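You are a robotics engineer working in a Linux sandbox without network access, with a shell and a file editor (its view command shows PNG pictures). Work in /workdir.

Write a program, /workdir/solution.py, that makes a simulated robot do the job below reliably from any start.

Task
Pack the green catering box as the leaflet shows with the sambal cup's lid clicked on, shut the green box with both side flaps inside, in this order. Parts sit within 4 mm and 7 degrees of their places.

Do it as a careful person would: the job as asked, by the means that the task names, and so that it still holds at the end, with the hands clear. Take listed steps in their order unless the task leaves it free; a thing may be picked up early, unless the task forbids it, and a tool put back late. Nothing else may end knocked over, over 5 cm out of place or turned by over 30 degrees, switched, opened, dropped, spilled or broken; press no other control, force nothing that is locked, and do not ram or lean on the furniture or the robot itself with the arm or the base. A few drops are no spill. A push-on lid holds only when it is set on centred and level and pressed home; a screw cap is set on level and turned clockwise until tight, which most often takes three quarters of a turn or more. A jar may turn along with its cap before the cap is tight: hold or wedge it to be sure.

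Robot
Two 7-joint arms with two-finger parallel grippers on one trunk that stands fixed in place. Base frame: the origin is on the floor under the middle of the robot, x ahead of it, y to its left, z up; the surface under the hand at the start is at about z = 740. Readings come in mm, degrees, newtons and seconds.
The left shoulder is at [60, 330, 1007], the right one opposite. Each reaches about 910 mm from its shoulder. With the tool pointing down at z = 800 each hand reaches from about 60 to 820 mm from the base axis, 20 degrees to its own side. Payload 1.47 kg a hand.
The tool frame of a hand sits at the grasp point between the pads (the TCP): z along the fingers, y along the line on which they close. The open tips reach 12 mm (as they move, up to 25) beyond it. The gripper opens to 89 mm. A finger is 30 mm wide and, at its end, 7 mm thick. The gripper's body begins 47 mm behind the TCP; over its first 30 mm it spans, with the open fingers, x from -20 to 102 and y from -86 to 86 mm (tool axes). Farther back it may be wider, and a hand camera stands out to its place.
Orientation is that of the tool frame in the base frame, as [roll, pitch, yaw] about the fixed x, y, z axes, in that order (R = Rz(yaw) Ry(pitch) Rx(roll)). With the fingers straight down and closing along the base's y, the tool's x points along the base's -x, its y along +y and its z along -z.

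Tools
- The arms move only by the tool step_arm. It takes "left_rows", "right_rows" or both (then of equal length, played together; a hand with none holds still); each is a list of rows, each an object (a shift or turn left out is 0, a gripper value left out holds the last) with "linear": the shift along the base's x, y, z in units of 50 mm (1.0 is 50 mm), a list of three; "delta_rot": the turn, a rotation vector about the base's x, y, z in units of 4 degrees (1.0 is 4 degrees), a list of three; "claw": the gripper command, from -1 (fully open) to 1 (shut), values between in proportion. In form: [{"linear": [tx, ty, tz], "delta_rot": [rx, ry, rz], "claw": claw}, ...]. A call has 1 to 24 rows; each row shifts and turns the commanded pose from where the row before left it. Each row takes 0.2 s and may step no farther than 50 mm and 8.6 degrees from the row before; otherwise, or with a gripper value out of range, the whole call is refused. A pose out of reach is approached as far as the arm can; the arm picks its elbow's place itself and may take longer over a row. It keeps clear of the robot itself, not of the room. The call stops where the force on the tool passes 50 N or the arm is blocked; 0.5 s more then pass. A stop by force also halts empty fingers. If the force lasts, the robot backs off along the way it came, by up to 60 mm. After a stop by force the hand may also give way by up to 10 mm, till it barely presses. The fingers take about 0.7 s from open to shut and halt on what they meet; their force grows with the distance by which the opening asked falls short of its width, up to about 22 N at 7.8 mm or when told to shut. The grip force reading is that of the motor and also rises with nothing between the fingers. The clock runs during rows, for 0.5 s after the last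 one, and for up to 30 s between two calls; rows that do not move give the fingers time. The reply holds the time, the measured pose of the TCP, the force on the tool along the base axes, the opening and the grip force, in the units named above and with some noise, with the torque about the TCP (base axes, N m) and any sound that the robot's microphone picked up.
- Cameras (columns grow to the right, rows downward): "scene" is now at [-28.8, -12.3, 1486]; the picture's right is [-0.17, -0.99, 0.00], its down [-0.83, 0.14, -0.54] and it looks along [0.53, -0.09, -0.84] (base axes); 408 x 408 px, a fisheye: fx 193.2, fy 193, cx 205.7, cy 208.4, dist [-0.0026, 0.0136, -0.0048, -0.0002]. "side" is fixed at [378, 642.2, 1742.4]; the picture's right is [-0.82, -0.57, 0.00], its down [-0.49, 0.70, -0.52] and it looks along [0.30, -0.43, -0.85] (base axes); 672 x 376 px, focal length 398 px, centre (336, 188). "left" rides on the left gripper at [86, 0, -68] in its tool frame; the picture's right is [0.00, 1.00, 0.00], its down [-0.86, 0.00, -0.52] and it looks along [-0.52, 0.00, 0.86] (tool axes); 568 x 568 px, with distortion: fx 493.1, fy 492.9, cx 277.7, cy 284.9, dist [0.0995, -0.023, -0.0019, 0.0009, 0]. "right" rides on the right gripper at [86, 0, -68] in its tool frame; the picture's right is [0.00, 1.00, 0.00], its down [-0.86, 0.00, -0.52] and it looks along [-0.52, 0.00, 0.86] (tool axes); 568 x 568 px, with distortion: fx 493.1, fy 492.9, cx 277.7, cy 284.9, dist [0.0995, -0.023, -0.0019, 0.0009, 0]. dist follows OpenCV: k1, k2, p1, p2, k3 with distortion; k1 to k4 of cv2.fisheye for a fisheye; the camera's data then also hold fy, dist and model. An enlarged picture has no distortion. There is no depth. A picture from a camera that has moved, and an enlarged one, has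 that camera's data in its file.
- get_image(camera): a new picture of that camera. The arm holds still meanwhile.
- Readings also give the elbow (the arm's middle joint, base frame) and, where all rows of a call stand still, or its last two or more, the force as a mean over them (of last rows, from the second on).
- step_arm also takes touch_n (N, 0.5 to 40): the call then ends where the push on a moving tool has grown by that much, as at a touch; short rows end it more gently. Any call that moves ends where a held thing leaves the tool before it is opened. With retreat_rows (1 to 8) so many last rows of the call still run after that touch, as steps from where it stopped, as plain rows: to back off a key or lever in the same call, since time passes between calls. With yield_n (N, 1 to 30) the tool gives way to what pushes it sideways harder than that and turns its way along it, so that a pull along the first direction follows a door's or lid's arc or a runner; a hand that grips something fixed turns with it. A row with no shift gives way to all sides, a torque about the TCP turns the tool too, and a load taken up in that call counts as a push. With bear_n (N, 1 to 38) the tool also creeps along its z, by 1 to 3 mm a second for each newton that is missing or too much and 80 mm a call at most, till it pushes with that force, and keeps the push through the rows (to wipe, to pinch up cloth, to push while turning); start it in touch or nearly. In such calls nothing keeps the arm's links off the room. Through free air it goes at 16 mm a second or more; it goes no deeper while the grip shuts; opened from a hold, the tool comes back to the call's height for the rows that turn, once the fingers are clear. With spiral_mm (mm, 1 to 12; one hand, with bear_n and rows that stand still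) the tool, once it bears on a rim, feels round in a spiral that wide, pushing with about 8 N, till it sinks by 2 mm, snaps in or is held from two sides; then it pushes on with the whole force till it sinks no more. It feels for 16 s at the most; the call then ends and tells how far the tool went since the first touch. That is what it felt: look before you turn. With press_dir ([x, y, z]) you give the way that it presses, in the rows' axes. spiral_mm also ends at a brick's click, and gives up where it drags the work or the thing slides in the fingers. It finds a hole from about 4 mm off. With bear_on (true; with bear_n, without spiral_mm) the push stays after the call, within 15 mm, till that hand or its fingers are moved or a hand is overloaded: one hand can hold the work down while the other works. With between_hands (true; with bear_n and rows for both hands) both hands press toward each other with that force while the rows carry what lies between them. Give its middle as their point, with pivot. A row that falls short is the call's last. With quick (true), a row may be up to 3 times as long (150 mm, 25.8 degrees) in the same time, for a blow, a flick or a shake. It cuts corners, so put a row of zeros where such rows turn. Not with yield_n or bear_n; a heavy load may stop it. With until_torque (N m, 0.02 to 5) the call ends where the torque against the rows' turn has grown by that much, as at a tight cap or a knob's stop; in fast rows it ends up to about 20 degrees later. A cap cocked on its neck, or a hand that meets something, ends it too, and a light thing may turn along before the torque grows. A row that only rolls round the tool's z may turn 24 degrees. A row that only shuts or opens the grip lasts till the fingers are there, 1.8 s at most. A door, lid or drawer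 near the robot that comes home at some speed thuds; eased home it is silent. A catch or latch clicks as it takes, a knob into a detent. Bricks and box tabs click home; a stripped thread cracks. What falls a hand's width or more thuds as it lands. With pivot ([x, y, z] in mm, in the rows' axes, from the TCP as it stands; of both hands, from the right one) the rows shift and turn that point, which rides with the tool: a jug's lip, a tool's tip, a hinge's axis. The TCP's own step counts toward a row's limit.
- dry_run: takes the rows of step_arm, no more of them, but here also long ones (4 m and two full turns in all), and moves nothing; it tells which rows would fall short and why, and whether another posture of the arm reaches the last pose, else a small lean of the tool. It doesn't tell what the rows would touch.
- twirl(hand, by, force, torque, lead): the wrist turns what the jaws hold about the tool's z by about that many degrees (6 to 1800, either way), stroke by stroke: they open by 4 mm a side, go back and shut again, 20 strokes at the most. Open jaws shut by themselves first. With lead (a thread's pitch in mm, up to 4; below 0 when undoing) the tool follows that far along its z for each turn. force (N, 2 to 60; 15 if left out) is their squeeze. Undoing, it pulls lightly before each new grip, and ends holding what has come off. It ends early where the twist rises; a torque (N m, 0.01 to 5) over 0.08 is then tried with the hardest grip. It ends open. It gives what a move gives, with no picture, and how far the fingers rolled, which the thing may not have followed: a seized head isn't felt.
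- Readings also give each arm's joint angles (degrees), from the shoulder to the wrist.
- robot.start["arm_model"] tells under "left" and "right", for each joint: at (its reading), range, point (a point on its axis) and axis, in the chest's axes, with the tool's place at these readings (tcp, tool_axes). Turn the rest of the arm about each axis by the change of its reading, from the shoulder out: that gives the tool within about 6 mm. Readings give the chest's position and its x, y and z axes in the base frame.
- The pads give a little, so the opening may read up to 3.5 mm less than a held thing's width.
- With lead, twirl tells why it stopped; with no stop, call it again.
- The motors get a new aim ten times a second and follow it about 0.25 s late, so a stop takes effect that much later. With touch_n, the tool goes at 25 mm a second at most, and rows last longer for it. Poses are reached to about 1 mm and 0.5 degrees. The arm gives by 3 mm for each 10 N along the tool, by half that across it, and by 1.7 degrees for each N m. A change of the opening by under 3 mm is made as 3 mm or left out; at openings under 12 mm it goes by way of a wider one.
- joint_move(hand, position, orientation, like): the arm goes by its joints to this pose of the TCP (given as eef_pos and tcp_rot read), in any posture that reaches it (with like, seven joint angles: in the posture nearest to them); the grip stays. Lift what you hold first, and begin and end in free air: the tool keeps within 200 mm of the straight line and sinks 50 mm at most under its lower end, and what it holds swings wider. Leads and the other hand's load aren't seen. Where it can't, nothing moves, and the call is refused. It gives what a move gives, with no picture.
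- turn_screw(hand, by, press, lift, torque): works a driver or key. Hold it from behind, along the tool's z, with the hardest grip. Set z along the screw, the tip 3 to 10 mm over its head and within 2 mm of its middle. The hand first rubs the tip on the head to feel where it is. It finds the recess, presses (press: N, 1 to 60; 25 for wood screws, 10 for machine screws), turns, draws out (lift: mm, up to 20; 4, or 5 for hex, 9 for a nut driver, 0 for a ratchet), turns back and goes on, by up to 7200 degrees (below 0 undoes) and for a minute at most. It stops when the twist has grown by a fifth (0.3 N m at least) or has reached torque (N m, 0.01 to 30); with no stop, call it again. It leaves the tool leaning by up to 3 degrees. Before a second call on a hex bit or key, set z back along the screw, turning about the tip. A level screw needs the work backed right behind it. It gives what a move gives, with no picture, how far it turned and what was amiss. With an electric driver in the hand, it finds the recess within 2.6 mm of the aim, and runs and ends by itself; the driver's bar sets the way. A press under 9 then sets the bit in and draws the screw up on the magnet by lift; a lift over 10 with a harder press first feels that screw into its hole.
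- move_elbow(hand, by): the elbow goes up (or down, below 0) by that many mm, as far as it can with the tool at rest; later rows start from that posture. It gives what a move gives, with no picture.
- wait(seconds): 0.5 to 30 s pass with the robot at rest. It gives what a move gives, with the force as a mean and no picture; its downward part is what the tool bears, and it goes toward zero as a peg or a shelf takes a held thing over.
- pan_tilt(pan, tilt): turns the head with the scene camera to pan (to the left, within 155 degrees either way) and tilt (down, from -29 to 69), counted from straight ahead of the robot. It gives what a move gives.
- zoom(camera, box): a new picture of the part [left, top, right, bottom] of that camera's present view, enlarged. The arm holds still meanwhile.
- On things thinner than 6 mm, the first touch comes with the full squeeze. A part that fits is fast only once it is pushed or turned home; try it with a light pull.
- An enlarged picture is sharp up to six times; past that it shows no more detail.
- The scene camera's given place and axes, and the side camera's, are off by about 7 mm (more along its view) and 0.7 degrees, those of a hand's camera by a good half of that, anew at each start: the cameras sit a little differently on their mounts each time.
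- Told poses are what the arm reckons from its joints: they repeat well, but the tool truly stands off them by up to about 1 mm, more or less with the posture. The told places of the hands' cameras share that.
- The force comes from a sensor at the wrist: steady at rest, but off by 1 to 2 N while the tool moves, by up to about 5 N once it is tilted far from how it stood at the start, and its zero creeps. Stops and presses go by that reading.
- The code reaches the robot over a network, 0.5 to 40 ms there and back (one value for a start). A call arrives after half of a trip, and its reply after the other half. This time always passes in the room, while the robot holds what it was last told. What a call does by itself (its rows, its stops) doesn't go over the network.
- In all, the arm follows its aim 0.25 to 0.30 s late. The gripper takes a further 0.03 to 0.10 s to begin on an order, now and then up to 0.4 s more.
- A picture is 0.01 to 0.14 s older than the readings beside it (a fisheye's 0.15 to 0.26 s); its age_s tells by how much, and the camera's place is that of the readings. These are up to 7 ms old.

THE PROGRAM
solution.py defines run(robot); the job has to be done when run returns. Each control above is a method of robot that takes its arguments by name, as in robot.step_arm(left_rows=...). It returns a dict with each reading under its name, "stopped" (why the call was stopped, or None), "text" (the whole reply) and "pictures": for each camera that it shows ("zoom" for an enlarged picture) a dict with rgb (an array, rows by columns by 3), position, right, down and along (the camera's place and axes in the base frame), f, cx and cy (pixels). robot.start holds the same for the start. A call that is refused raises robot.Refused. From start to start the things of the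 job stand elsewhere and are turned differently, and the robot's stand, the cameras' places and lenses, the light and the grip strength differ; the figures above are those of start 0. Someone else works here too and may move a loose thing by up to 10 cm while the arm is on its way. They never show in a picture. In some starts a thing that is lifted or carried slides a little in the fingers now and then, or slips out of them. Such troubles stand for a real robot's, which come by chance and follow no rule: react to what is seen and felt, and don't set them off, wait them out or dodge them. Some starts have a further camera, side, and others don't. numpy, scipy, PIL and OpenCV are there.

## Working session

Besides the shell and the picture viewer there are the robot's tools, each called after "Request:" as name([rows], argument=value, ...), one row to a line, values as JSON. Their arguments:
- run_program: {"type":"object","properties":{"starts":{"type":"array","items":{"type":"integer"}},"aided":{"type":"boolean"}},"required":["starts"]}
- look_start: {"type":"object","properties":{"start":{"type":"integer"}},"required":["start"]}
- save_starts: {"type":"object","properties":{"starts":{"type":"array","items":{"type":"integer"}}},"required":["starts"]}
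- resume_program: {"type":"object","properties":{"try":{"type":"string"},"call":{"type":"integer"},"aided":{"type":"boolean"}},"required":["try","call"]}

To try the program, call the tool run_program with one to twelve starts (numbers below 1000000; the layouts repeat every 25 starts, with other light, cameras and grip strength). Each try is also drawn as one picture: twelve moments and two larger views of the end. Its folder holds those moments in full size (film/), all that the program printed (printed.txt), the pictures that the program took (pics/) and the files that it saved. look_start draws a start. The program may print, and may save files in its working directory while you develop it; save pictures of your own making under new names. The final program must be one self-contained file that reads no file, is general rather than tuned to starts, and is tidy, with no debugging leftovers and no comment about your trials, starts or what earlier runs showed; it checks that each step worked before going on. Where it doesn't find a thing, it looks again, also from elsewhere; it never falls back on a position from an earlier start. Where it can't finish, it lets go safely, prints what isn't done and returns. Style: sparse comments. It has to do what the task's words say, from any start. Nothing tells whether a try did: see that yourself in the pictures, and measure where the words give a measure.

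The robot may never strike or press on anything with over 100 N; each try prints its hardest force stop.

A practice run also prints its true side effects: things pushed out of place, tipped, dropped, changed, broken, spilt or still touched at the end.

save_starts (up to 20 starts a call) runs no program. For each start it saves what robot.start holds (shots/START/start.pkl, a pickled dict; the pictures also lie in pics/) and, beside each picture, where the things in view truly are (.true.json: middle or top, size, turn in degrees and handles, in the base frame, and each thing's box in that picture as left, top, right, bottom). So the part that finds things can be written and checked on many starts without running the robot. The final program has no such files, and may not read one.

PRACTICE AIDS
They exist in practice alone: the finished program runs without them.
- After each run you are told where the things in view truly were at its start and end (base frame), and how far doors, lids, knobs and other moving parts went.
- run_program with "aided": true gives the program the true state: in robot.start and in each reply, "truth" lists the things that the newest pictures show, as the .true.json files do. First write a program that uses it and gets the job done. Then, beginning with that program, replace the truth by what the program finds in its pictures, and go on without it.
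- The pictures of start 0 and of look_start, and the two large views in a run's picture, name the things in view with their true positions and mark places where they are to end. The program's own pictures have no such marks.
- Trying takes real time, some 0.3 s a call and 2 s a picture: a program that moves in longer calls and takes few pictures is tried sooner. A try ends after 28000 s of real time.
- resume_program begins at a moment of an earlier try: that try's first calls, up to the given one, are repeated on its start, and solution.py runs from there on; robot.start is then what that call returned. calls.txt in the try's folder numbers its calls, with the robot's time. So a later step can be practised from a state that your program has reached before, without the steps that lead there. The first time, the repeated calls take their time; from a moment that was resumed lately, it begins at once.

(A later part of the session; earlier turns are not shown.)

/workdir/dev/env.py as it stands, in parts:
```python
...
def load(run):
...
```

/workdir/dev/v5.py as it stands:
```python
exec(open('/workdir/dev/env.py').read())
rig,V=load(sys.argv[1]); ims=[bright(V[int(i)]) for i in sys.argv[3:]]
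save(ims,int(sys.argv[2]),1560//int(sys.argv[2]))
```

Request:
run_program(starts=[6,11,4,12], aided=true)

```text
start 6: the program ran to its end; ended at 619 s after 342 calls; force stops 0; side effects: none; picture: runs/023_start6/film.png
truly, at the start (base frame, mm): green catering box middle [519.0, -57.0, 769.0], turned 148.0 degrees; divided liner middle [445.0, 223.0, 753.0], turned 88.0 degrees; paper rice parcel middle [723.0, 285.0, 764.0], turned -113.0 degrees; baby cucumber middle [673.0, -334.0, 756.0], turned -16.0 degrees; fried drumstick middle [681.0, 184.0, 760.0], turned -105.0 degrees; sambal cup middle [523.0, -250.0, 755.0], turned -126.0 degrees; fried tofu middle [666.0, -398.0, 758.0], turned -101.0 degrees; fried tempeh middle [660.0, -461.0, 760.0], turned -92.0 degrees; sambal cup lid middle [710.0, -141.0, 745.0], turned 2.0 degrees; box lid middle [473.0, -130.0, 865.0], turned to -8.1 degrees (shut 97.0, open 0.0); lid side flap middle [370.0, -63.0, 856.0], turned to -0.0 degrees (shut 101.0, open 0.0); lid side flap middle [578.0, -194.0, 856.0], turned to -0.0 degrees (shut 101.0, open 0.0); shallow steel dish middle [698.0, 225.0, 746.0], turned -113.0 degrees
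truly, at the end (base frame, mm): green catering box middle [465.0, -2.0, 769.0], turned -90.0 degrees; divided liner middle [465.0, -2.0, 754.0], turned -91.0 degrees; paper rice parcel middle [480.0, 52.0, 763.0], turned -88.0 degrees; baby cucumber middle [673.0, -334.0, 756.0], turned -16.0 degrees; fried drumstick middle [501.0, -32.0, 760.0], turned -89.0 degrees; sambal cup middle [431.0, -209.0, 759.0], turned -113.0 degrees; fried tofu middle [666.0, -398.0, 758.0], turned -101.0 degrees; fried tempeh middle [660.0, -461.0, 760.0], turned -92.0 degrees; sambal cup lid middle [710.0, -141.0, 745.0], turned 2.0 degrees; lid side flap middle [552.0, 121.0, 856.0], turned to -0.0 degrees (shut 101.0, open 0.0); shallow steel dish middle [698.0, 225.0, 746.0], turned -113.0 degrees; leaflet middle [925.0, 295.0, 873.0], turned -90.0 degrees; lid side flap middle [550.0, -125.0, 856.0], turned to -0.0 degrees (shut 101.0, open 0.0); box lid middle [553.0, -2.0, 864.0], turned to -9.1 degrees (shut 97.0, open 0.0)
truly, parts that move: box lid turns from 97 (shut) to 0 (open) degrees: -8.1 at the start, -9.1 to -8.1 on the way, -9.1 at the end; lid side flap turns from 101 (shut) to 0 (open) degrees: -0 at the start, -0 to -0 on the way, -0 at the end; lid side flap turns from 101 (shut) to 0 (open) degrees: -0 at the start, -0 to -0 on the way, -0 at the end; lid side flap turns from 101 (shut) to 0 (open) degrees: -0 at the start, -0 to -0 on the way, -0 at the end; lid side flap turns from 101 (shut) to 0 (open) degrees: -0 at the start, -0 to -0 on the way, -0 at the end; lid side flap turns from 101 (shut) to 0 (open) degrees: -0 at the start, -0 to -0 on the way, -0 at the end; lid side flap turns from 101 (shut) to 0 (open) degrees: -0 at the start, -0 to -0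 on the way, -0 at the end; lid side flap turns from 101 (shut) to 0 (open) degrees: -0 at the start, -0 to -0 on the way, -0 at the end
Trying again: the cup slipped out of the fingers
Trying again: the cup was not found
Trying again: the cup was not found
Trying again: the cup was not found
Not done: the cup was not found
t=619 cpu=96 line[ 0.   0.  -0.5]-1 drum[-0.9  2.5 -0.5]1 rice[ 1.8 -2.7 -1.5]2 cup[206.6  -9.5  -0.5] cap[138.6 269.5 -27.5] tofu[353.6 226.   -1. ]-11 temp[386.2 220.   -0.5]-2 cucu[387.6 248.8  -1. ]74

start 11: the program ran to its end; ended at 292 s after 199 calls; force stops 0; side effects: meal cup lid is still touched; picture: runs/023_start11/film.png
truly, at the start (base frame, mm): green catering box middle [560.0, 6.0, 769.0], turned -16.0 degrees; divided liner middle [484.0, 232.0, 753.0], turned -105.0 degrees; paper rice parcel middle [735.0, 320.0, 764.0], turned -81.0 degrees; baby cucumber middle [769.0, -221.0, 756.0], turned -5.0 degrees; fried drumstick middle [752.0, 212.0, 760.0], turned -73.0 degrees; sambal cup middle [452.0, -209.0, 755.0], turned 15.0 degrees; fried tofu middle [775.0, -285.0, 758.0], turned -90.0 degrees; fried tempeh middle [780.0, -348.0, 760.0], turned -81.0 degrees; sambal cup lid middle [774.0, -18.0, 745.0], turned -177.0 degrees; lid side flap middle [465.0, 122.0, 856.0], turned to -0.0 degrees (shut 101.0, open 0.0); box lid middle [584.0, 89.0, 865.0], turned to -8.1 degrees (shut 97.0, open 0.0); lid side flap middle [701.0, 53.0, 856.0], turned to -0.0 degrees (shut 101.0, open 0.0)
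truly, at the end (base frame, mm): green catering box middle [500.0, -35.0, 769.0], turned -89.0 degrees; divided liner middle [501.0, -34.0, 754.0], turned -89.0 degrees; paper rice parcel middle [517.0, 25.0, 763.0], turned 90.0 degrees; baby cucumber middle [769.0, -221.0, 756.0], turned -5.0 degrees; fried drumstick middle [539.0, -61.0, 760.0], turned -85.0 degrees; sambal cup middle [475.0, -34.0, 758.0], turned 46.0 degrees; fried tofu middle [775.0, -285.0, 758.0], turned -90.0 degrees; fried tempeh middle [780.0, -348.0, 760.0], turned -81.0 degrees; sambal cup lid middle [772.0, -16.0, 817.0], turned -176.0 degrees; box lid middle [588.0, -34.0, 864.0], turned to -9.6 degrees (shut 97.0, open 0.0); lid side flap middle [585.0, 89.0, 856.0], turned to -0.0 degrees (shut 101.0, open 0.0); lid side flap middle [587.0, -157.0, 856.0], turned to -0.0 degrees (shut 101.0, open 0.0); shallow steel dish middle [775.0, -285.0, 746.0], turned -85.0 degrees; shallow steel dish middle [745.0, 256.0, 746.0], turned -81.0 degrees; sweet soy bottle middle [971.0, -400.0, 829.0], turned -90.0 degrees; leaflet middle [953.0, 388.0, 873.0], turned -91.0 degrees
truly, parts that move: lid side flap turns from 101 (shut) to 0 (open) degrees: -0 at the start, -0 to -0 on the way, -0 at the end; box lid turns from 97 (shut) to 0 (open) degrees: -8.1 at the start, -9.6 to -8.1 on the way, -9.6 at the end; lid side flap turns from 101 (shut) to 0 (open) degrees: -0 at the start, -0 to -0 on the way, -0 at the end; lid side flap turns from 101 (shut) to 0 (open) degrees: -0 at the start, -0 to -0 on the way, -0 at the end; lid side flap turns from 101 (shut) to 0 (open) degrees: -0 at the start, -0 to -0 on the way, -0 at the end; lid side flap turns from 101 (shut) to 0 (open) degrees: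 -0 at the start, -0 to -0 on the way, -0 at the end; lid side flap turns from 101 (shut) to 0 (open) degrees: -0 at the start, -0 to -0 on the way, -0 at the end; lid side flap turns from 101 (shut) to 0 (open) degrees: -0 at the start, -0 to -0 on the way, -0 at the end
Trying again: the rice is not where it was
Trying again: the cup slipped out of the fingers
r=f(self,*a,**k)
           ~^^^^^^^^^^^^^
  File "solution.py", line 1189, in put
    self.travel(arm, *aside * (name == 'cap' and tilt_of(above) < 165), above)
                      ~~~~~~^~~~~~~~~~~~~~~~~~~~~~~~~~~~~~~~~~~~~~~~~~
TypeError: can't multiply sequence by non-int of type 'numpy.bool'

t=292 cpu=31 line[-1.   1.  -0.5]0 drum[-4.2  5.  -0.5]4 rice[-3.9  0.3 -1.5]-1 cup[-1.8 -0.5 -1.5] cap[-14.7 296.8  44.5] tofu[212.4 295.6  -1. ]-1 temp[245.  299.5  -0.5]8 cucu[246.3 306.5  -1. ]84

start 4: the program ran to its end; ended at 120 s after 68 calls; force stops 0; side effects: meal liner is still touched; picture: runs/023_start4/film.png
truly, at the start (base frame, mm): green catering box middle [490.0, -71.0, 769.0], turned -44.0 degrees; divided liner middle [809.0, -7.0, 753.0], turned 105.0 degrees; paper rice parcel middle [576.0, 343.0, 764.0], turned -66.0 degrees; baby cucumber middle [775.0, -210.0, 756.0], turned -15.0 degrees; fried drumstick middle [620.0, 242.0, 760.0], turned -58.0 degrees; sambal cup middle [660.0, 23.0, 755.0], turned -137.0 degrees; fried tofu middle [770.0, -274.0, 758.0], turned -100.0 degrees; fried tempeh middle [764.0, -337.0, 760.0], turned -91.0 degrees; sambal cup lid middle [648.0, -335.0, 745.0], turned -144.0 degrees; lid side flap middle [461.0, 76.0, 856.0], turned to -0.0 degrees (shut 101.0, open 0.0); box lid middle [550.0, -9.0, 865.0], turned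 to -8.1 degrees (shut 97.0, open 0.0); lid side flap middle [637.0, -96.0, 856.0], turned to -0.0 degrees (shut 101.0, open 0.0)
truly, at the end (base frame, mm): green catering box middle [369.0, 0.0, 769.0], turned -90.0 degrees; divided liner middle [809.0, -6.0, 835.0], turned 106.0 degrees; paper rice parcel middle [576.0, 343.0, 764.0], turned -66.0 degrees; baby cucumber middle [775.0, -210.0, 756.0], turned -15.0 degrees; fried drumstick middle [620.0, 242.0, 760.0], turned -58.0 degrees; sambal cup middle [660.0, 23.0, 755.0], turned -137.0 degrees; fried tofu middle [770.0, -274.0, 758.0], turned -100.0 degrees; fried tempeh middle [764.0, -337.0, 760.0], turned -91.0 degrees; sambal cup lid middle [648.0, -335.0, 745.0], turned -144.0 degrees; shallow steel dish middle [770.0, -274.0, 746.0], turned -95.0 degrees; box lid middle [457.0, 0.0, 864.0], turned to -8.8 degrees (shut 97.0, open 0.0); lid side flap middle [454.0, -123.0, 856.0], turned to -0.0 degrees (shut 101.0, open 0.0); lid side flap middle [454.0, 123.0, 856.0], turned to -0.0 degrees (shut 101.0, open 0.0); shallow steel dish middle [602.0, 283.0, 746.0], turned -66.0 degrees; sweet soy bottle middle [921.0, -400.0, 829.0], turned -90.0 degrees; leaflet middle [910.0, 361.0, 873.0], turned -93.0 degrees
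truly, parts that move: lid side flap turns from 101 (shut) to 0 (open) degrees: -0 at the start, -0 to -0 on the way, -0 at the end; box lid turns from 97 (shut) to 0 (open) degrees: -8.1 at the start, -8.8 to -8.1 on the way, -8.8 at the end; lid side flap turns from 101 (shut) to 0 (open) degrees: -0 at the start, -0 to -0 on the way, -0 at the end; lid side flap turns from 101 (shut) to 0 (open) degrees: -0 at the start, -0 to -0 on the way, -0 at the end; lid side flap turns from 101 (shut) to 0 (open) degrees: -0 at the start, -0 to -0 on the way, -0 at the end; lid side flap turns from 101 (shut) to 0 (open) degrees: -0 at the start, -0 to -0 on the way, -0 at the end; lid side flap turns from 101 (shut) to 0 (open) degrees: -0 at the start, -0 to -0 on the way, -0 at the end; lid side flap turns from 101 (shut) to 0 (open) degrees: -0 at the start, -0 to -0 on the way, -0 at the end
Trying again: the left hand has no free way
Trying again: the left hand has no free way
Trying again: the left hand has no free way
Trying again: the left hand has no free way
Not done: the left hand has no free way
t=120 cpu=37 line[  6.  440.   80.5]-164 drum[-272.9  217.5   -0.5]32 rice[-287.2  189.3   -0.5]24 cup[-23.4 315.5  -4.5] cap[334.6 303.5 -27.5] tofu[231.6 426.   -1. ]-10 temp[264.2 420.   -0.5]-1 cucu[265.6 446.8  -1. ]75

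start 12: the program ran to its end; ended at 312 s after 209 calls; force stops 0; side effects: meal cup lid is still touched; picture: runs/023_start12/film.png
truly, at the start (base frame, mm): green catering box middle [618.0, -30.0, 769.0], turned 84.0 degrees; divided liner middle [477.0, 332.0, 753.0], turned 107.0 degrees; paper rice parcel middle [734.0, 330.0, 764.0], turned -87.0 degrees; baby cucumber middle [770.0, -251.0, 756.0], turned 6.0 degrees; fried drumstick middle [739.0, 221.0, 760.0], turned -79.0 degrees; sambal cup middle [461.0, -220.0, 755.0], turned 50.0 degrees; fried tofu middle [788.0, -314.0, 758.0], turned -79.0 degrees; fried tempeh middle [806.0, -374.0, 760.0], turned -70.0 degrees; sambal cup lid middle [595.0, -367.0, 745.0], turned -163.0 degrees; lid side flap middle [548.0, 101.0, 856.0], turned to -0.0 degrees (shut 101.0, open 0.0); box lid middle [532.0, -21.0, 865.0], turned to -8.1 degrees (shut 97.0, open 0.0); lid side flap middle [521.0, -143.0, 856.0], turned to -0.0 degrees (shut 101.0, open 0.0)
truly, at the end (base frame, mm): green catering box middle [497.0, -1.0, 769.0], turned -90.0 degrees; divided liner middle [495.0, -2.0, 754.0], turned -90.0 degrees; paper rice parcel middle [514.0, 51.0, 763.0], turned -89.0 degrees; baby cucumber middle [770.0, -251.0, 756.0], turned 6.0 degrees; fried drumstick middle [532.0, -31.0, 760.0], turned -89.0 degrees; sambal cup middle [470.0, -1.0, 758.0], turned 156.0 degrees; fried tofu middle [788.0, -314.0, 758.0], turned -79.0 degrees; fried tempeh middle [806.0, -374.0, 760.0], turned -70.0 degrees; sambal cup lid middle [592.0, -368.0, 818.0], turned -163.0 degrees; shallow steel dish middle [788.0, -314.0, 746.0], turned -74.0 degrees; lid side flap middle [583.0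, -123.0, 856.0], turned to -0.0 degrees (shut 101.0, open 0.0); sweet soy bottle middle [921.0, -450.0, 829.0], turned -90.0 degrees; box lid middle [585.0, -1.0, 864.0], turned to -9.0 degrees (shut 97.0, open 0.0); lid side flap middle [583.0, 122.0, 856.0], turned to -0.0 degrees (shut 101.0, open 0.0)
truly, parts that move: lid side flap turns from 101 (shut) to 0 (open) degrees: -0 at the start, -0 to -0 on the way, -0 at the end; box lid turns from 97 (shut) to 0 (open) degrees: -8.1 at the start, -9 to -8.1 on the way, -9 at the end; lid side flap turns from 101 (shut) to 0 (open) degrees: -0 at the start, -0 to -0 on the way, -0 at the end; lid side flap turns from 101 (shut) to 0 (open) degrees: -0 at the start, -0 to -0 on the way, -0 at the end; lid side flap turns from 101 (shut) to 0 (open) degrees: -0 at the start, -0 to -0 on the way, -0 at the end; lid side flap turns from 101 (shut) to 0 (open) degrees: -0 at the start, -0 to -0 on the way, -0 at the end; lid side flap turns from 101 (shut) to 0 (open) degrees: -0 at the start, -0 to -0 on the way, -0 at the end; lid side flap turns from 101 (shut) to 0 (open) degrees: -0 at the start, -0 to -0 on the way, -0 at the end
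Trying again: the liner slipped out of the fingers
Trying again: the liner slipped out of the fingers
r=f(self,*a,**k)
           ~^^^^^^^^^^^^^
  File "solution.py", line 1189, in put
    self.travel(arm, *aside * (name == 'cap' and tilt_of(above) < 165), above)
                      ~~~~~~^~~~~~~~~~~~~~~~~~~~~~~~~~~~~~~~~~~~~~~~~~
TypeError: can't multiply sequence by non-int of type 'numpy.bool'

t=312 cpu=32 line[ 1.  -2.  -0.5]0 drum[-0.9  1.5 -0.5]1 rice[ 3.8 -0.7 -1.5]1 cup[-0.4 -2.5 -1.5] cap[366.6 119.5  45.5] tofu[270.6 316.   -1. ]11 temp[300.2 334.   -0.5]20 cucu[305.6 313.8  -1. ]-84
```

```bash
cd /workdir; cut -c1-230 runs/023_start6/log.txt | head -150
```

```text
[18 22] calibrate
[18 22]   mounts [-3.5  0.  -2.2  0.4 -0.2 -0.2] [-4.2 -3.1 -3.4  2.2 -0.1 -3.6] 
[18 22]   search box 8 0.74 err [-1.6 -3.  -0.5] -0.2
[18 22]   search liner 8 0.95 err [ 0.8 -2.2 -0. ] -0.0
[18 22]   search drumstick 8 0.89 err [-1.1  2.   0. ] 0.2
[18 22]   search rice 8 0.75 err [ 2.6 -1.6 -0. ] 2.4
[18 22]   search cup 8 0.85 err [3.9 0.8 0. ] 
[18 22]   search cap 8 0.84 err [4.  1.3 0. ] 
[18 22]   search tofu 8 0.87 err [ 0.2 -4.   0.5] -0.2
[18 22]   search tempeh 8 0.96 err [ 0.3 -3.4  0. ] 0.1
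[18 22]   search cucumber 8 0.95 err [-3.7 -1.8  0.5] -0.2
[18 22] calibrate
[18 22]   mounts [-3.4 -0.  -2.2  0.5 -0.6  0.2] [-4.7 -3.7 -3.1  0.7 -3.5 -4.8] err [-1.4 -1.  -0.5] -0.4
[18 22] calibrate
[18 22]   mounts [-3.5 -0.1 -2.2  0.2 -0.7  0.1] [-4.7 -3.8 -3.   0.5 -3.8 -4.8] err [-1.3 -0.8 -0.5] -0.4
[18 22] set_box
[18 22] take box
[20 43]   fit box [8] 0.98 moved 0.7 err [-1.5 -0.  -0.5] -0.3 [104.9   0.5   0.6]
[23 46]   fit box [8, 9] 0.94 moved 0.6 err [-1.5  0.5 -0.5] -0.4 [104.7   1.3   0.9]
[28 52]   grip 0 0.4 17.2
[30 53]   held 10 err [-3.   1.4 -0.6] -0.4 tilt 0 0.4 16.7 J3 -0.7
[31 55]   took True right 180/0 cost 9 width 0.4 force 16.7
[31 55] put right
[33 58]   held 11 err [-1.4  2.6 -0.3] 0.2 tilt 0 0.4 17.8 J3 18.5
[53 90]   fit box [12, 13, 14, 15, 16, 17] 0.86 moved 2.0 err [ 0.   1.2 -0.5] -0.5 [105.9   0.8   0.6]
[53 90] calibrate
[53 90]   mounts [-3.5 -0.1 -2.2  0.3 -0.9 -0. ] [-4.7 -3.8 -3.   0.9 -3.8 -5.3] err [-0.1  1.1 -0.5] -0.5
[53 90] pack liner
[53 90] take liner
[55 94]   fit liner [18] 0.96 moved 0.3 err [ 0.6 -1.4 -0. ] -0.0 
[58 99]   fit liner [19] 0.89 moved 1.7 err [ 1.6 -0.1 -0.3] 0.1 
[58 99]   fit liner [18, 19] 0.74 moved 1.6 err [ 1.6 -0.2 -0. ] 0.1 
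[61 103]   grip 0 1.9 18.5
[63 104]   held 20 err [ 2.3 -0.1 -0.2] 0.1 tilt 0 1.9 18.3 J3 2.1
[64 106]   took True left 0/0 cost 18 width 1.9 force 18.3
[64 106] put left
[67 113]   held 21 err [ 0.4  0.7 -0.6] 0.5 tilt 0 1.9 17.8 J3 6.5
[68 113]   fit box [22] 0.88 moved 2.4 err [ 2.   2.4 -0.5] -0.6 [105.5   1.9   1.4]
[74 120] inspect
[79 129]   fit box [23, 24] 0.91 moved 0.9 err [-0.9  1.4 -0.5] -0.3 [104.3   0.4   0.7]
[79 129]   fit liner [23, 24] 0.77 moved 0.2 err [-0.7  0.4 -0. ] 0.5 
[79 129]   RESULT line[ 0.   1.  -0.5]-1 l[45,-10,2,141,-38,29,66] r[-6,-18,0,102,13,96,85]
[79 129] pack drumstick
[79 129] take drumstick
[82 136]   fit drumstick [25] 0.93 moved 0.4 err [-0.6  1.1  0. ] -0.0 
[85 140]   fit drumstick [26] 0.80 moved 1.9 err [0.5 0.4 1.3] 0.3 
[85 140]   fit drumstick [25, 26] 0.82 moved 1.0 err [-0.1  0.5  0.6] 0.1 
[90 145]   grip 36.5 38.9 3.1
[92 146]   held 27 err [-0.5  0.9  0.8] -0.9 tilt 0 38.9 3.5 J3 1.3
[93 148]   took True left 0/0 cost 66 width 38.9 force 3.0
[93 148] put left
[95 152]   held 28 err [-0.5  1.8  0.5] -0.5 tilt 0 38.9 3.2 J3 6.1
[95 152]   fit liner [28] 0.77 moved 0.6 err [-0.2  0.1  0. ] 0.3 
[101 159] inspect
[106 167]   fit box [29, 30] 0.90 moved 0.2 err [-1.1  1.4 -0.5] -0.4 [104.    0.1   0.6]
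[106 167]   fit liner [29, 30] 0.72 moved 0.3 err [-0.3  0.8  0. ] 0.4 
[106 167]   fit drumstick [29, 30] 0.93 moved 3.2 err [-0.6  0.7  1.2] -0.2 
[106 167]   RESULT drum[-0.9  2.5 -0.5]1 l[46,-10,1,141,-38,29,66] r[-6,-18,0,102,13,96,85]
[106 167] pack rice
[106 167] take rice
[108 170]   fit rice [31] 0.86 moved 1.0 err [ 1.9 -0.9 -0. ] 0.1 
[111 176]   fit rice [32] 0.83 moved 1.6 err [ 1.3  0.6 -0.2] 0.2 
[111 176]   fit rice [31, 32] 0.78 moved 1.4 err [ 1.5 -0.4 -1.3] -0.2 
[115 181]   grip 50 52.4 4.4
[117 182]   held 33 err [-0.5  0.6 -1.1] -1.3 tilt 0 52.4 4.0 J3 -0.8
[118 183]   took True left 270/0 cost 32 width 52.4 force 4.1
[118 183] put left
[121 194]   held 34 err [-1.   0.6 -1.9] -0.9 tilt 0 52.4 4.2 J3 61.9
[121 194]   fit liner [34] 0.78 moved 2.0 err [-0.2 -1.2 -0. ] 0.4 
[127 201] inspect
[135 212]   fit box [35, 36] 0.91 moved 0.2 err [-1.   1.2 -0.5] -0.3 [104.4  -0.5   0.4]
[135 212]   fit liner [35, 36] 0.66 moved 2.1 err [-0.3  0.7 -0. ] 0.4 
[135 212]   fit drumstick [35, 36] 0.91 moved 0.4 err [-0.4  0.7  0.8] -0.2 
[135 212]   fit rice [35, 36] 0.78 moved 2.1 err [-0.2  1.3  2.3] -0.8 
[135 212]   RESULT rice[ 1.8 -2.7 -1.5]2 l[-129,10,176,140,-40,30,68] r[-6,-18,0,102,13,96,85]
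[135 212] pack cup
[135 212] take cup
[138 220]   fit cup [37] 0.78 moved 0.4 err [ 1.4 -0.6  0. ]  
[141 222]   fit cup [38] 0.87 moved 3.5 err [ 2.9 -2.4  2.6]  
[141 222]   fit cup [37, 38] 0.74 moved 1.1 err [ 2.  -1.3  0. ]  
[144 231]   grip 36 39.1 5.9
[146 232]   held 39 err [-4.   0.7  0.4]  tilt 0 39.1 6.1 J3 -0.6
[147 234]   took True right 180/0 cost 4 width 39.1 force 5.8
[147 234] put right
[148 236] STOP step_arm stopped in row 11 (right hand): the held thing left the tool; the commanded pose is now the measured one l[-7,-18,1,102,13,96,85] r[15,-1,7,139,0,42,6]
[148 236] TROUBLE in put the cup slipped out of the fingers
[148 236] TROUBLE in pack the cup slipped out of the fingers
[149 237] hunt cup
[155 245]   search cup 2 0.36 err [270.1  64.6  -4. ] 
[157 247]   search cup 3 0.39 err [270.   65.4  -4. ] 
[159 248]   search cup 4 0.35 err [271.2  61.7  -4. ] 
[161 252]   search cup 5 0.37 err [275.   52.6  -4. ] 
[164 259]   search cup 6 0.37 err [275.   52.6  -4. ] 
[167 267]   search cup 7 0.37 err [275.   52.6  -4. ] 
[170 274]   search cup 8 0.33 err [272.4  59.5  -4. ] 
[173 280]   search cup 9 0.33 err [272.4  59.5  -4. ] 
[175 284]   search cup 10 0.30 err [276.5  47.2  -4. ] 
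[177 287]   search cup 11 0.35 err [271.7  85.   -4. ] 
[180 295]   search cup 12 0.34 err [271.7  84.8  -4. ] 
[183 302]   search cup 13 0.37 err [ 488.8 -287.4   -4. ] 
[186 308]   search cup 14 0.37 err [ 488.8 -287.4   -4. ] 
[188 312]   search cup 15 0.37 err [ 488.8 -287.4   -4. ] 
[190 315]   search cup 16 0.43 err [432.7 678.3  -4. ] 
[193 322]   search cup 17 0.43 err [432.7 678.3  -4. ] 
[195 326]   search cup 18 0.43 err [432.7 678.3  -4. ] 
[197 331]   search cup 19 0.37 err [ 488.8 -287.4   -4. ] 
[197 331] TROUBLE in hunt the cup was not found
[197 331] hunt cup
[202 342]   search cup 2 0.37 err [270.2  64.7  -4. ] 
[204 343]   search cup 3 0.40 err [270.2  64.1  -4. ] 
[206 345]   search cup 4 0.34 err [270.8  64.   -4. ] 
[208 348]   search cup 5 0.36 err [272.6  59.5  -4. ] 
[211 356]   search cup 6 0.36 err [272.6  59.5  -4. ] 
[214 363]   search cup 7 0.36 err [272.6  59.5  -4. ] 
[217 371]   search cup 8 0.32 err [271.7  62.   -4. ] 
[220 376]   search cup 9 0.32 err [271.7  62.   -4. ] 
[222 380]   search cup 10 0.29 err [279.8  64.5  -4. ] 
[224 384]   search cup 11 0.31 err [271.3  85.1  -4. ] 
[227 392]   search cup 12 0.30 err [279.5  26.4  -4. ] 
[230 398]   search cup 13 0.36 err [ 488.6 -287.1   -4. ] 
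[233 404]   search cup 14 0.36 err [ 488.6 -287.1   -4. ] 
[235 408]   search cup 15 0.36 err [ 488.6 -287.1   -4. ] 
[237 412]   search cup 16 0.44 err [425.6 682.4  -4. ] 
[240 418]   search cup 17 0.44 err [425.6 682.4  -4. ] 
[242 422]   search cup 18 0.44 err [425.6 682.4  -4. ] 
[244 427]   search cup 19 0.36 err [ 488.6 -287.1   -4. ] 
[244 427] TROUBLE in hunt the cup was not found
[244 427] hunt cup
[249 438]   search cup 2 0.36 err [270.4  65.5  -4. ] 
[251 440]   search cup 3 0.40 err [270.7  63.4  -4. ] 
[253 442]   search cup 4 0.35 err [272.5  58.3  -4. ] 
[255 445]   search cup 5 0.37 err [273.3  59.2  -4. ] 
[258 452]   search cup 6 0.37 err [273.3  59.2  -4. ] 
[261 460]   search cup 7 0.37 err [273.3  59.2  -4. ] 
[264 467]   search cup 8 0.34 err [272.8  60.2  -4. ] 
[267 473]   search cup 9 0.34 err [272.8  60.2  -4. ] 
[269 477]   search cup 10 0.30 err [277.5  41.3  -4. ] 
[271 480]   search cup 11 0.33 err [273.9  78.2  -4. ] 
[274 488]   search cup 12 0.32 err [273.6  79.4  -4. ] 
[277 494]   search cup 13 0.37 err [ 488.4 -288.1   -4. ] 
[280 501]   search cup 14 0.37 err [ 488.4 -288.1   -4. ] 
[282 504]   search cup 15 0.37 err [ 488.4 -288.1   -4. ] 
[284 508]   search cup 16 0.41 err [432.3 680.1  -4. ] 
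[287 515]   search cup 17 0.41 err [432.3 680.1  -4. ] 
[289 520]   search cup 18 0.41 err [432.3 680.1  -4. ] 
[291 524]   search cup 19 0.37 err [ 488.4 -288.1   -4. ] 
[291 524] TROUBLE in hunt the cup was not found
[291 524] hunt cup
[296 535]   search cup 2 0.39 err [269.5  67.   -4. ] 
[298 536]   search cup 3 0.43 err [269.5  66.9  -4. ] 
```

```bash
cd /workdir; for s in 11 12 4; do echo == $s; grep -n -E "STOP|TROUBLE|held|grip |took|hunt|search|TEXT|RESULT|set_aside" runs/023_start$s/log.txt | tail -n +10 | cut -c1-200; done
```

```text
== 11
14:[18 22]   search cup 8 0.65 err [-2.3  1.  -0. ] 
21:[27 54]   grip 0 0.3 17.5
22:[29 55]   held 10 err [-0.5 -2.7 -0.7] -0.6 tilt 0 0.3 16.9 J3 -0.1
23:[30 57]   took True left 0/0 cost 13 width 0.3 force 17.1
25:[32 59]   held 11 err [ 1.4 -2.2 -0.7] -0.6 tilt 0 0.3 17.1 J3 10.8
34:[63 105]   grip 0 1.9 18.2
35:[65 106]   held 20 err [ 2.  -1.7 -0.7] -0.4 tilt 0 1.9 18.3 J3 -2.2
36:[66 108]   took True left 90/0 cost 15 width 1.9 force 17.8
38:[68 110]   held 21 err [ 1.6 -2.  -0.3] -0.8 tilt 0 1.9 18.7 J3 10.7
43:[81 128]   RESULT line[-1.   1.  -0.5]0 l[31,-2,16,132,-37,29,65] r[-8,-18,2,103,13,96,85]
49:[91 142]   grip 36.5 38.4 6.2
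50:[93 144]   held 27 err [ 1.5 -1.9 -0.3] -0.9 tilt 0 38.4 6.2 J3 -1.3
51:[94 145]   took True left 0/0 cost 47 width 38.4 force 5.6
53:[96 149]   held 28 err [ 1.4 -2.2  1. ] -3.5 tilt 3 38.4 6.1 J3 11.3
59:[106 163]   RESULT drum[-3.2  5.  -0.5]4 l[33,-2,14,132,-37,29,65] r[-8,-18,2,103,13,96,85]
64:[111 169]   took False left 90/26 cost 71 width 71.6 force 0.0
65:[111 169] TROUBLE in pack the rice is not where it was
66:[111 169] hunt rice
67:[116 176]   search rice 2 0.87 err [-1.2  0.8 -0. ] -0.5
73:[124 185]   grip 50 52.1 4.8
74:[126 186]   held 37 err [-1.4  1.4 -1.4] 0.2 tilt 0 52.1 5.5 J3 -1.9
75:[127 188]   took True left 270/0 cost 20 width 52.1 force 5.2
77:[130 196]   held 38 err [ 1.7 -0.4 -1.1] -0.3 tilt 0 52.1 5.2 J3 37.8
84:[140 212]   RESULT rice[-3.9  0.3 -1.5]-1 l[33,-2,14,132,-37,29,65] r[-8,-18,2,103,13,96,85]
90:[149 230]   grip 36 39.1 5.9
91:[151 231]   held 43 err [-2.5 -2.4 -0.3]  tilt 0 39.1 6.3 J3 -1.0
92:[152 232] STOP step_arm stopped in row 4 (right hand): the held thing left the tool; the commanded pose is now the measured one l[-6,-18,0,103,13,96,85] r[18,-1,-1,139,0,42,-50]
93:[152 232] TROUBLE in take the cup slipped out of the fingers
94:[152 232] TROUBLE in pack the cup slipped out of the fingers
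95:[153 233] hunt cup
96:[158 239]   search cup 2 0.77 err [-1.4  0.8 -0. ] 
102:[168 254]   grip 36 39.7 6.5
103:[170 255]   held 48 err [-1.7 -1.  -0.3]  tilt 0 39.7 7.0 J3 -0.9
104:[171 256]   took True right 180/0 cost 5 width 39.7 force 6.2
106:[173 258]   held 49 err [-1.6 -0.6  0.3]  tilt 0 39.7 6.4 J3 9.4
114:[184 273]   RESULT cup[-1.8 -0.5 -1.5] l[-6,-18,0,103,13,96,85] r[36,-10,6,140,-37,29,66]
120:[196 290]   grip 37 44.3 21.6
121:[198 291]   held 54 err [-0.7 -1.6 -0.5]  tilt 0 44.3 21.5 J3 0.4
122:[199 292]   took True right 180/20 cost 41 width 44.3 force 22.2
== 12
14:[18 24]   search cup 8 0.68 err [-0.3 -1.1  0. ] 
21:[28 55]   grip 0 0.5 22.8
22:[30 56]   held 10 err [-2.9  1.8  0.1] -0.4 tilt 0 0.5 23.0 J3 -0.6
23:[31 57]   took True right 180/0 cost 28 width 0.5 force 23.0
25:[33 63]   held 11 err [1.4 0.6 0.6] -0.1 tilt 0 0.5 23.4 J3 34.4
34:[63 110]   grip 0 2.0 24.8
35:[65 111]   held 20 err [ 0.1 -0.4 -0. ] 0.1 tilt 0 2.0 24.0 J3 2.2
36:[66 112] STOP step_arm stopped in row 4 (left hand): the held thing left the tool; the commanded pose is now the measured one l[-2,0,2,140,0,39,107] r[-6,-18,0,103,13,96,85]
37:[66 112] TROUBLE in take the liner slipped out of the fingers
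38:[66 112] TROUBLE in pack the liner slipped out of the fingers
39:[67 113] hunt liner
40:[72 122]   search liner 2 0.97 err [-0.6 -0.4 -0. ] -0.4
46:[80 133]   grip 0 2.0 23.9
47:[82 134]   held 25 err [-0.1 -1.2 -0.1] -0.3 tilt 0 2.0 24.1 J3 2.2
48:[83 136]   took True left 0/0 cost 17 width 2.0 force 23.8
50:[84 137] STOP step_arm stopped in row 6 (left hand): the held thing left the tool; the commanded pose is now the measured one l[-2,0,2,139,0,40,66] r[-6,-18,0,103,13,96,85]
51:[84 137] TROUBLE in put the liner slipped out of the fingers
52:[84 137] TROUBLE in pack the liner slipped out of the fingers
53:[85 138] hunt liner
54:[90 146]   search liner 2 0.98 err [-0.4 -0.8 -0. ] -0.2
60:[99 158]   grip 0 2.0 24.4
61:[101 159]   held 30 err [0.2 0.  0. ] -0.1 tilt 0 2.0 24.7 J3 1.9
62:[102 161]   took True left 0/0 cost 13 width 2.0 force 24.4
64:[105 169]   held 31 err [-0.5  0.   0.3] -0.0 tilt 0 2.0 24.4 J3 16.1
66:[110 174] STOP step_arm stopped in row 3 (left hand): the force on the tool changed by as much as was asked; the commanded pose now lies on the row's line, as far along as the tool got l[25,32,13,1
70:[117 185]   RESULT line[ 0.   0.  -0.5]0 l[37,-6,7,136,-38,29,66] r[-6,-18,0,103,13,96,85]
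76:[127 201]   grip 36.5 38.5 6.7
77:[129 202]   held 37 err [1.1 0.7 1. ] -0.4 tilt 0 38.5 6.1 J3 -0.4
78:[130 203]   took True left 0/0 cost 50 width 38.5 force 5.6
80:[132 208]   held 38 err [0.8 0.7 0.5] -0.6 tilt 1 38.5 6.1 J3 13.0
86:[143 223]   RESULT drum[-0.9  1.5 -0.5]1 l[39,-6,5,136,-38,29,66] r[-6,-18,0,103,13,96,85]
92:[153 238]   grip 50 51.5 7.2
93:[155 239]   held 43 err [-0.3  0.6  0.1] -0.1 tilt 0 51.5 6.9 J3 -0.1
94:[156 240]   took True left 90/26 cost 62 width 51.5 force 6.6
96:[158 244]   held 44 err [0.4 1.  0.1] -0.1 tilt 0 51.5 6.3 J3 -0.7
103:[169 261]   RESULT rice[ 3.8 -0.7 -1.5]1 l[38,-6,7,136,-38,29,66] r[-6,-18,0,103,13,96,85]
109:[180 275]   grip 36 39.5 18.6
110:[182 276]   held 49 err [2.2 3.3 0. ]  tilt 0 39.5 18.4 J3 1.6
111:[183 278]   took True right 180/0 cost 5 width 39.5 force 16.6
113:[185 282]   held 50 err [3.1 1.3 0.2]  tilt 1 39.2 15.9 J3 19.0
121:[196 297]   RESULT cup[-0.4 -2.5 -1.5] l[-6,-17,0,102,13,96,85] r[38,-6,6,136,-38,29,66]
127:[206 310]   grip 37 44.5 27.5
128:[208 311]   held 55 err [2.8 2.4 0.2]  tilt 0 44.5 27.0 J3 -2.2
129:[209 312]   took True right 120/0 cost 14 width 44.5 force 27.5
== 4
14:[18 23]   search box 8 0.85 err [-2.2  1.3 -0.5] -0.3
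21:[28 64]   grip 0 0.4 16.9
22:[30 65]   held 10 err [-1.  -0.6 -0.2] -0.5 tilt 0 0.4 17.5 J3 1.1
23:[31 67]   took True left 0/0 cost 21 width 0.4 force 16.8
25:[33 68]   held 11 err [-0.7 -0.1 -0. ] -0.1 tilt 0 0.4 17.6 J3 8.5
30:[53 96] set_aside liner
35:[64 116]   grip 0 1.9 18.2
36:[66 116]   held 20 err [-1.   1.1 -0.3] 0.2 tilt 0 1.9 18.2 J3 -3.5
37:[67 118]   took True left 270/38 cost 115 width 1.9 force 18.2
39:[67 118] TROUBLE in put the left hand has no free way
40:[67 118] TROUBLE in set_aside the left hand has no free way
41:[67 118] TROUBLE in pack the left hand has no free way
43:[68 120] TROUBLE in put the left hand has no free way
45:[68 120] TROUBLE in put the left hand has no free way
47:[68 120] TROUBLE in put the left hand has no free way
49:[68 120] TROUBLE in put the left hand has no free way
```

View /workdir/runs/023_start6/film.png

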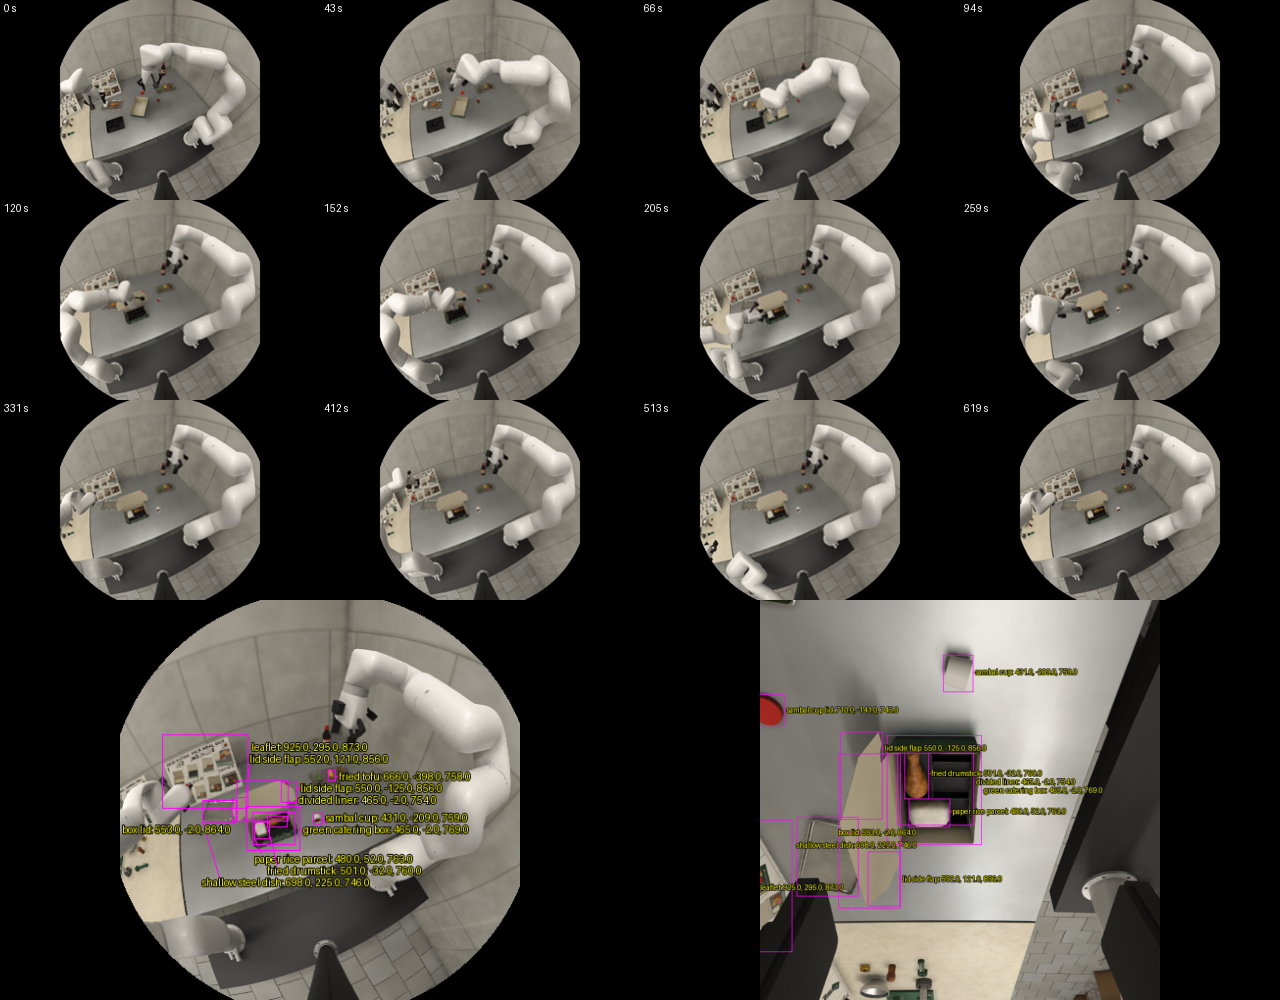

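```bash
cd /workdir; ls runs/023_start6 | head -20; sed -n '142,150p' runs/023_start6/calls.txt | cut -c1-900; echo; sed -n '82,86p' runs/023_start12/calls.txt | cut -c1-600; python3 - <<'E'
import pickle
d=pickle.load(open('/workdir/runs/023_start6/shots.pkl','rb'))
for i in (38,39,40,41,42): print(i,d['shots'][i]['hand'],d['shots'][i]['truth'].get('cup'))
E
```

```text
calls.txt
film
film.png
log.txt
pics
printed.txt
shots.pkl
solution.py
state_106.pkl
state_135.pkl
state_79.pkl
142 223.2 s step_arm
143 225.6 s step_arm
144 231.2 s step_arm
145 232.2 s wait
146 232.2 s get_image
147 233.6 s step_arm
148 236.3 s step_arm
149 237.0 s step_arm
150 238.5 s step_arm

82 134.0 s get_image
83 135.5 s step_arm
84 137.2 s step_arm
85 138.1 s step_arm
86 142.2 s joint_move
38 right {'name': 'sambal cup', 'centre': [523.0, -250.0, 755.0], 'size': [40.0, 40.0, 30.0], 'yaw': -126.0, 'tilt': 0, 'foot_top_z': [740.0, 770.0]}
39 right {'name': 'sambal cup', 'centre': [523.0, -250.0, 755.0], 'size': [40.0, 40.0, 30.0], 'yaw': -126.0, 'tilt': 0, 'foot_top_z': [740.0, 770.0]}
40 right {'name': 'sambal cup', 'centre': [431.0, -209.0, 759.0], 'size': [40.0, 40.0, 30.0], 'yaw': -113.0, 'tilt': 85, 'foot_top_z': [730.0, 787.0]}
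41 right {'name': 'sambal cup', 'centre': [431.0, -209.0, 759.0], 'size': [40.0, 40.0, 30.0], 'yaw': -113.0, 'tilt': 85, 'foot_top_z': [730.0, 787.0]}
42 right {'name': 'sambal cup', 'centre': [431.0, -209.0, 759.0], 'size': [40.0, 40.0, 30.0], 'yaw': -113.0, 'tilt': 85, 'foot_top_z': [730.0, 787.0]}
```

```bash
cd /workdir; python3 dev/v5.py 023_start6 4 38 39 40 41 42 43 44 45
```

```text
(no output)
```

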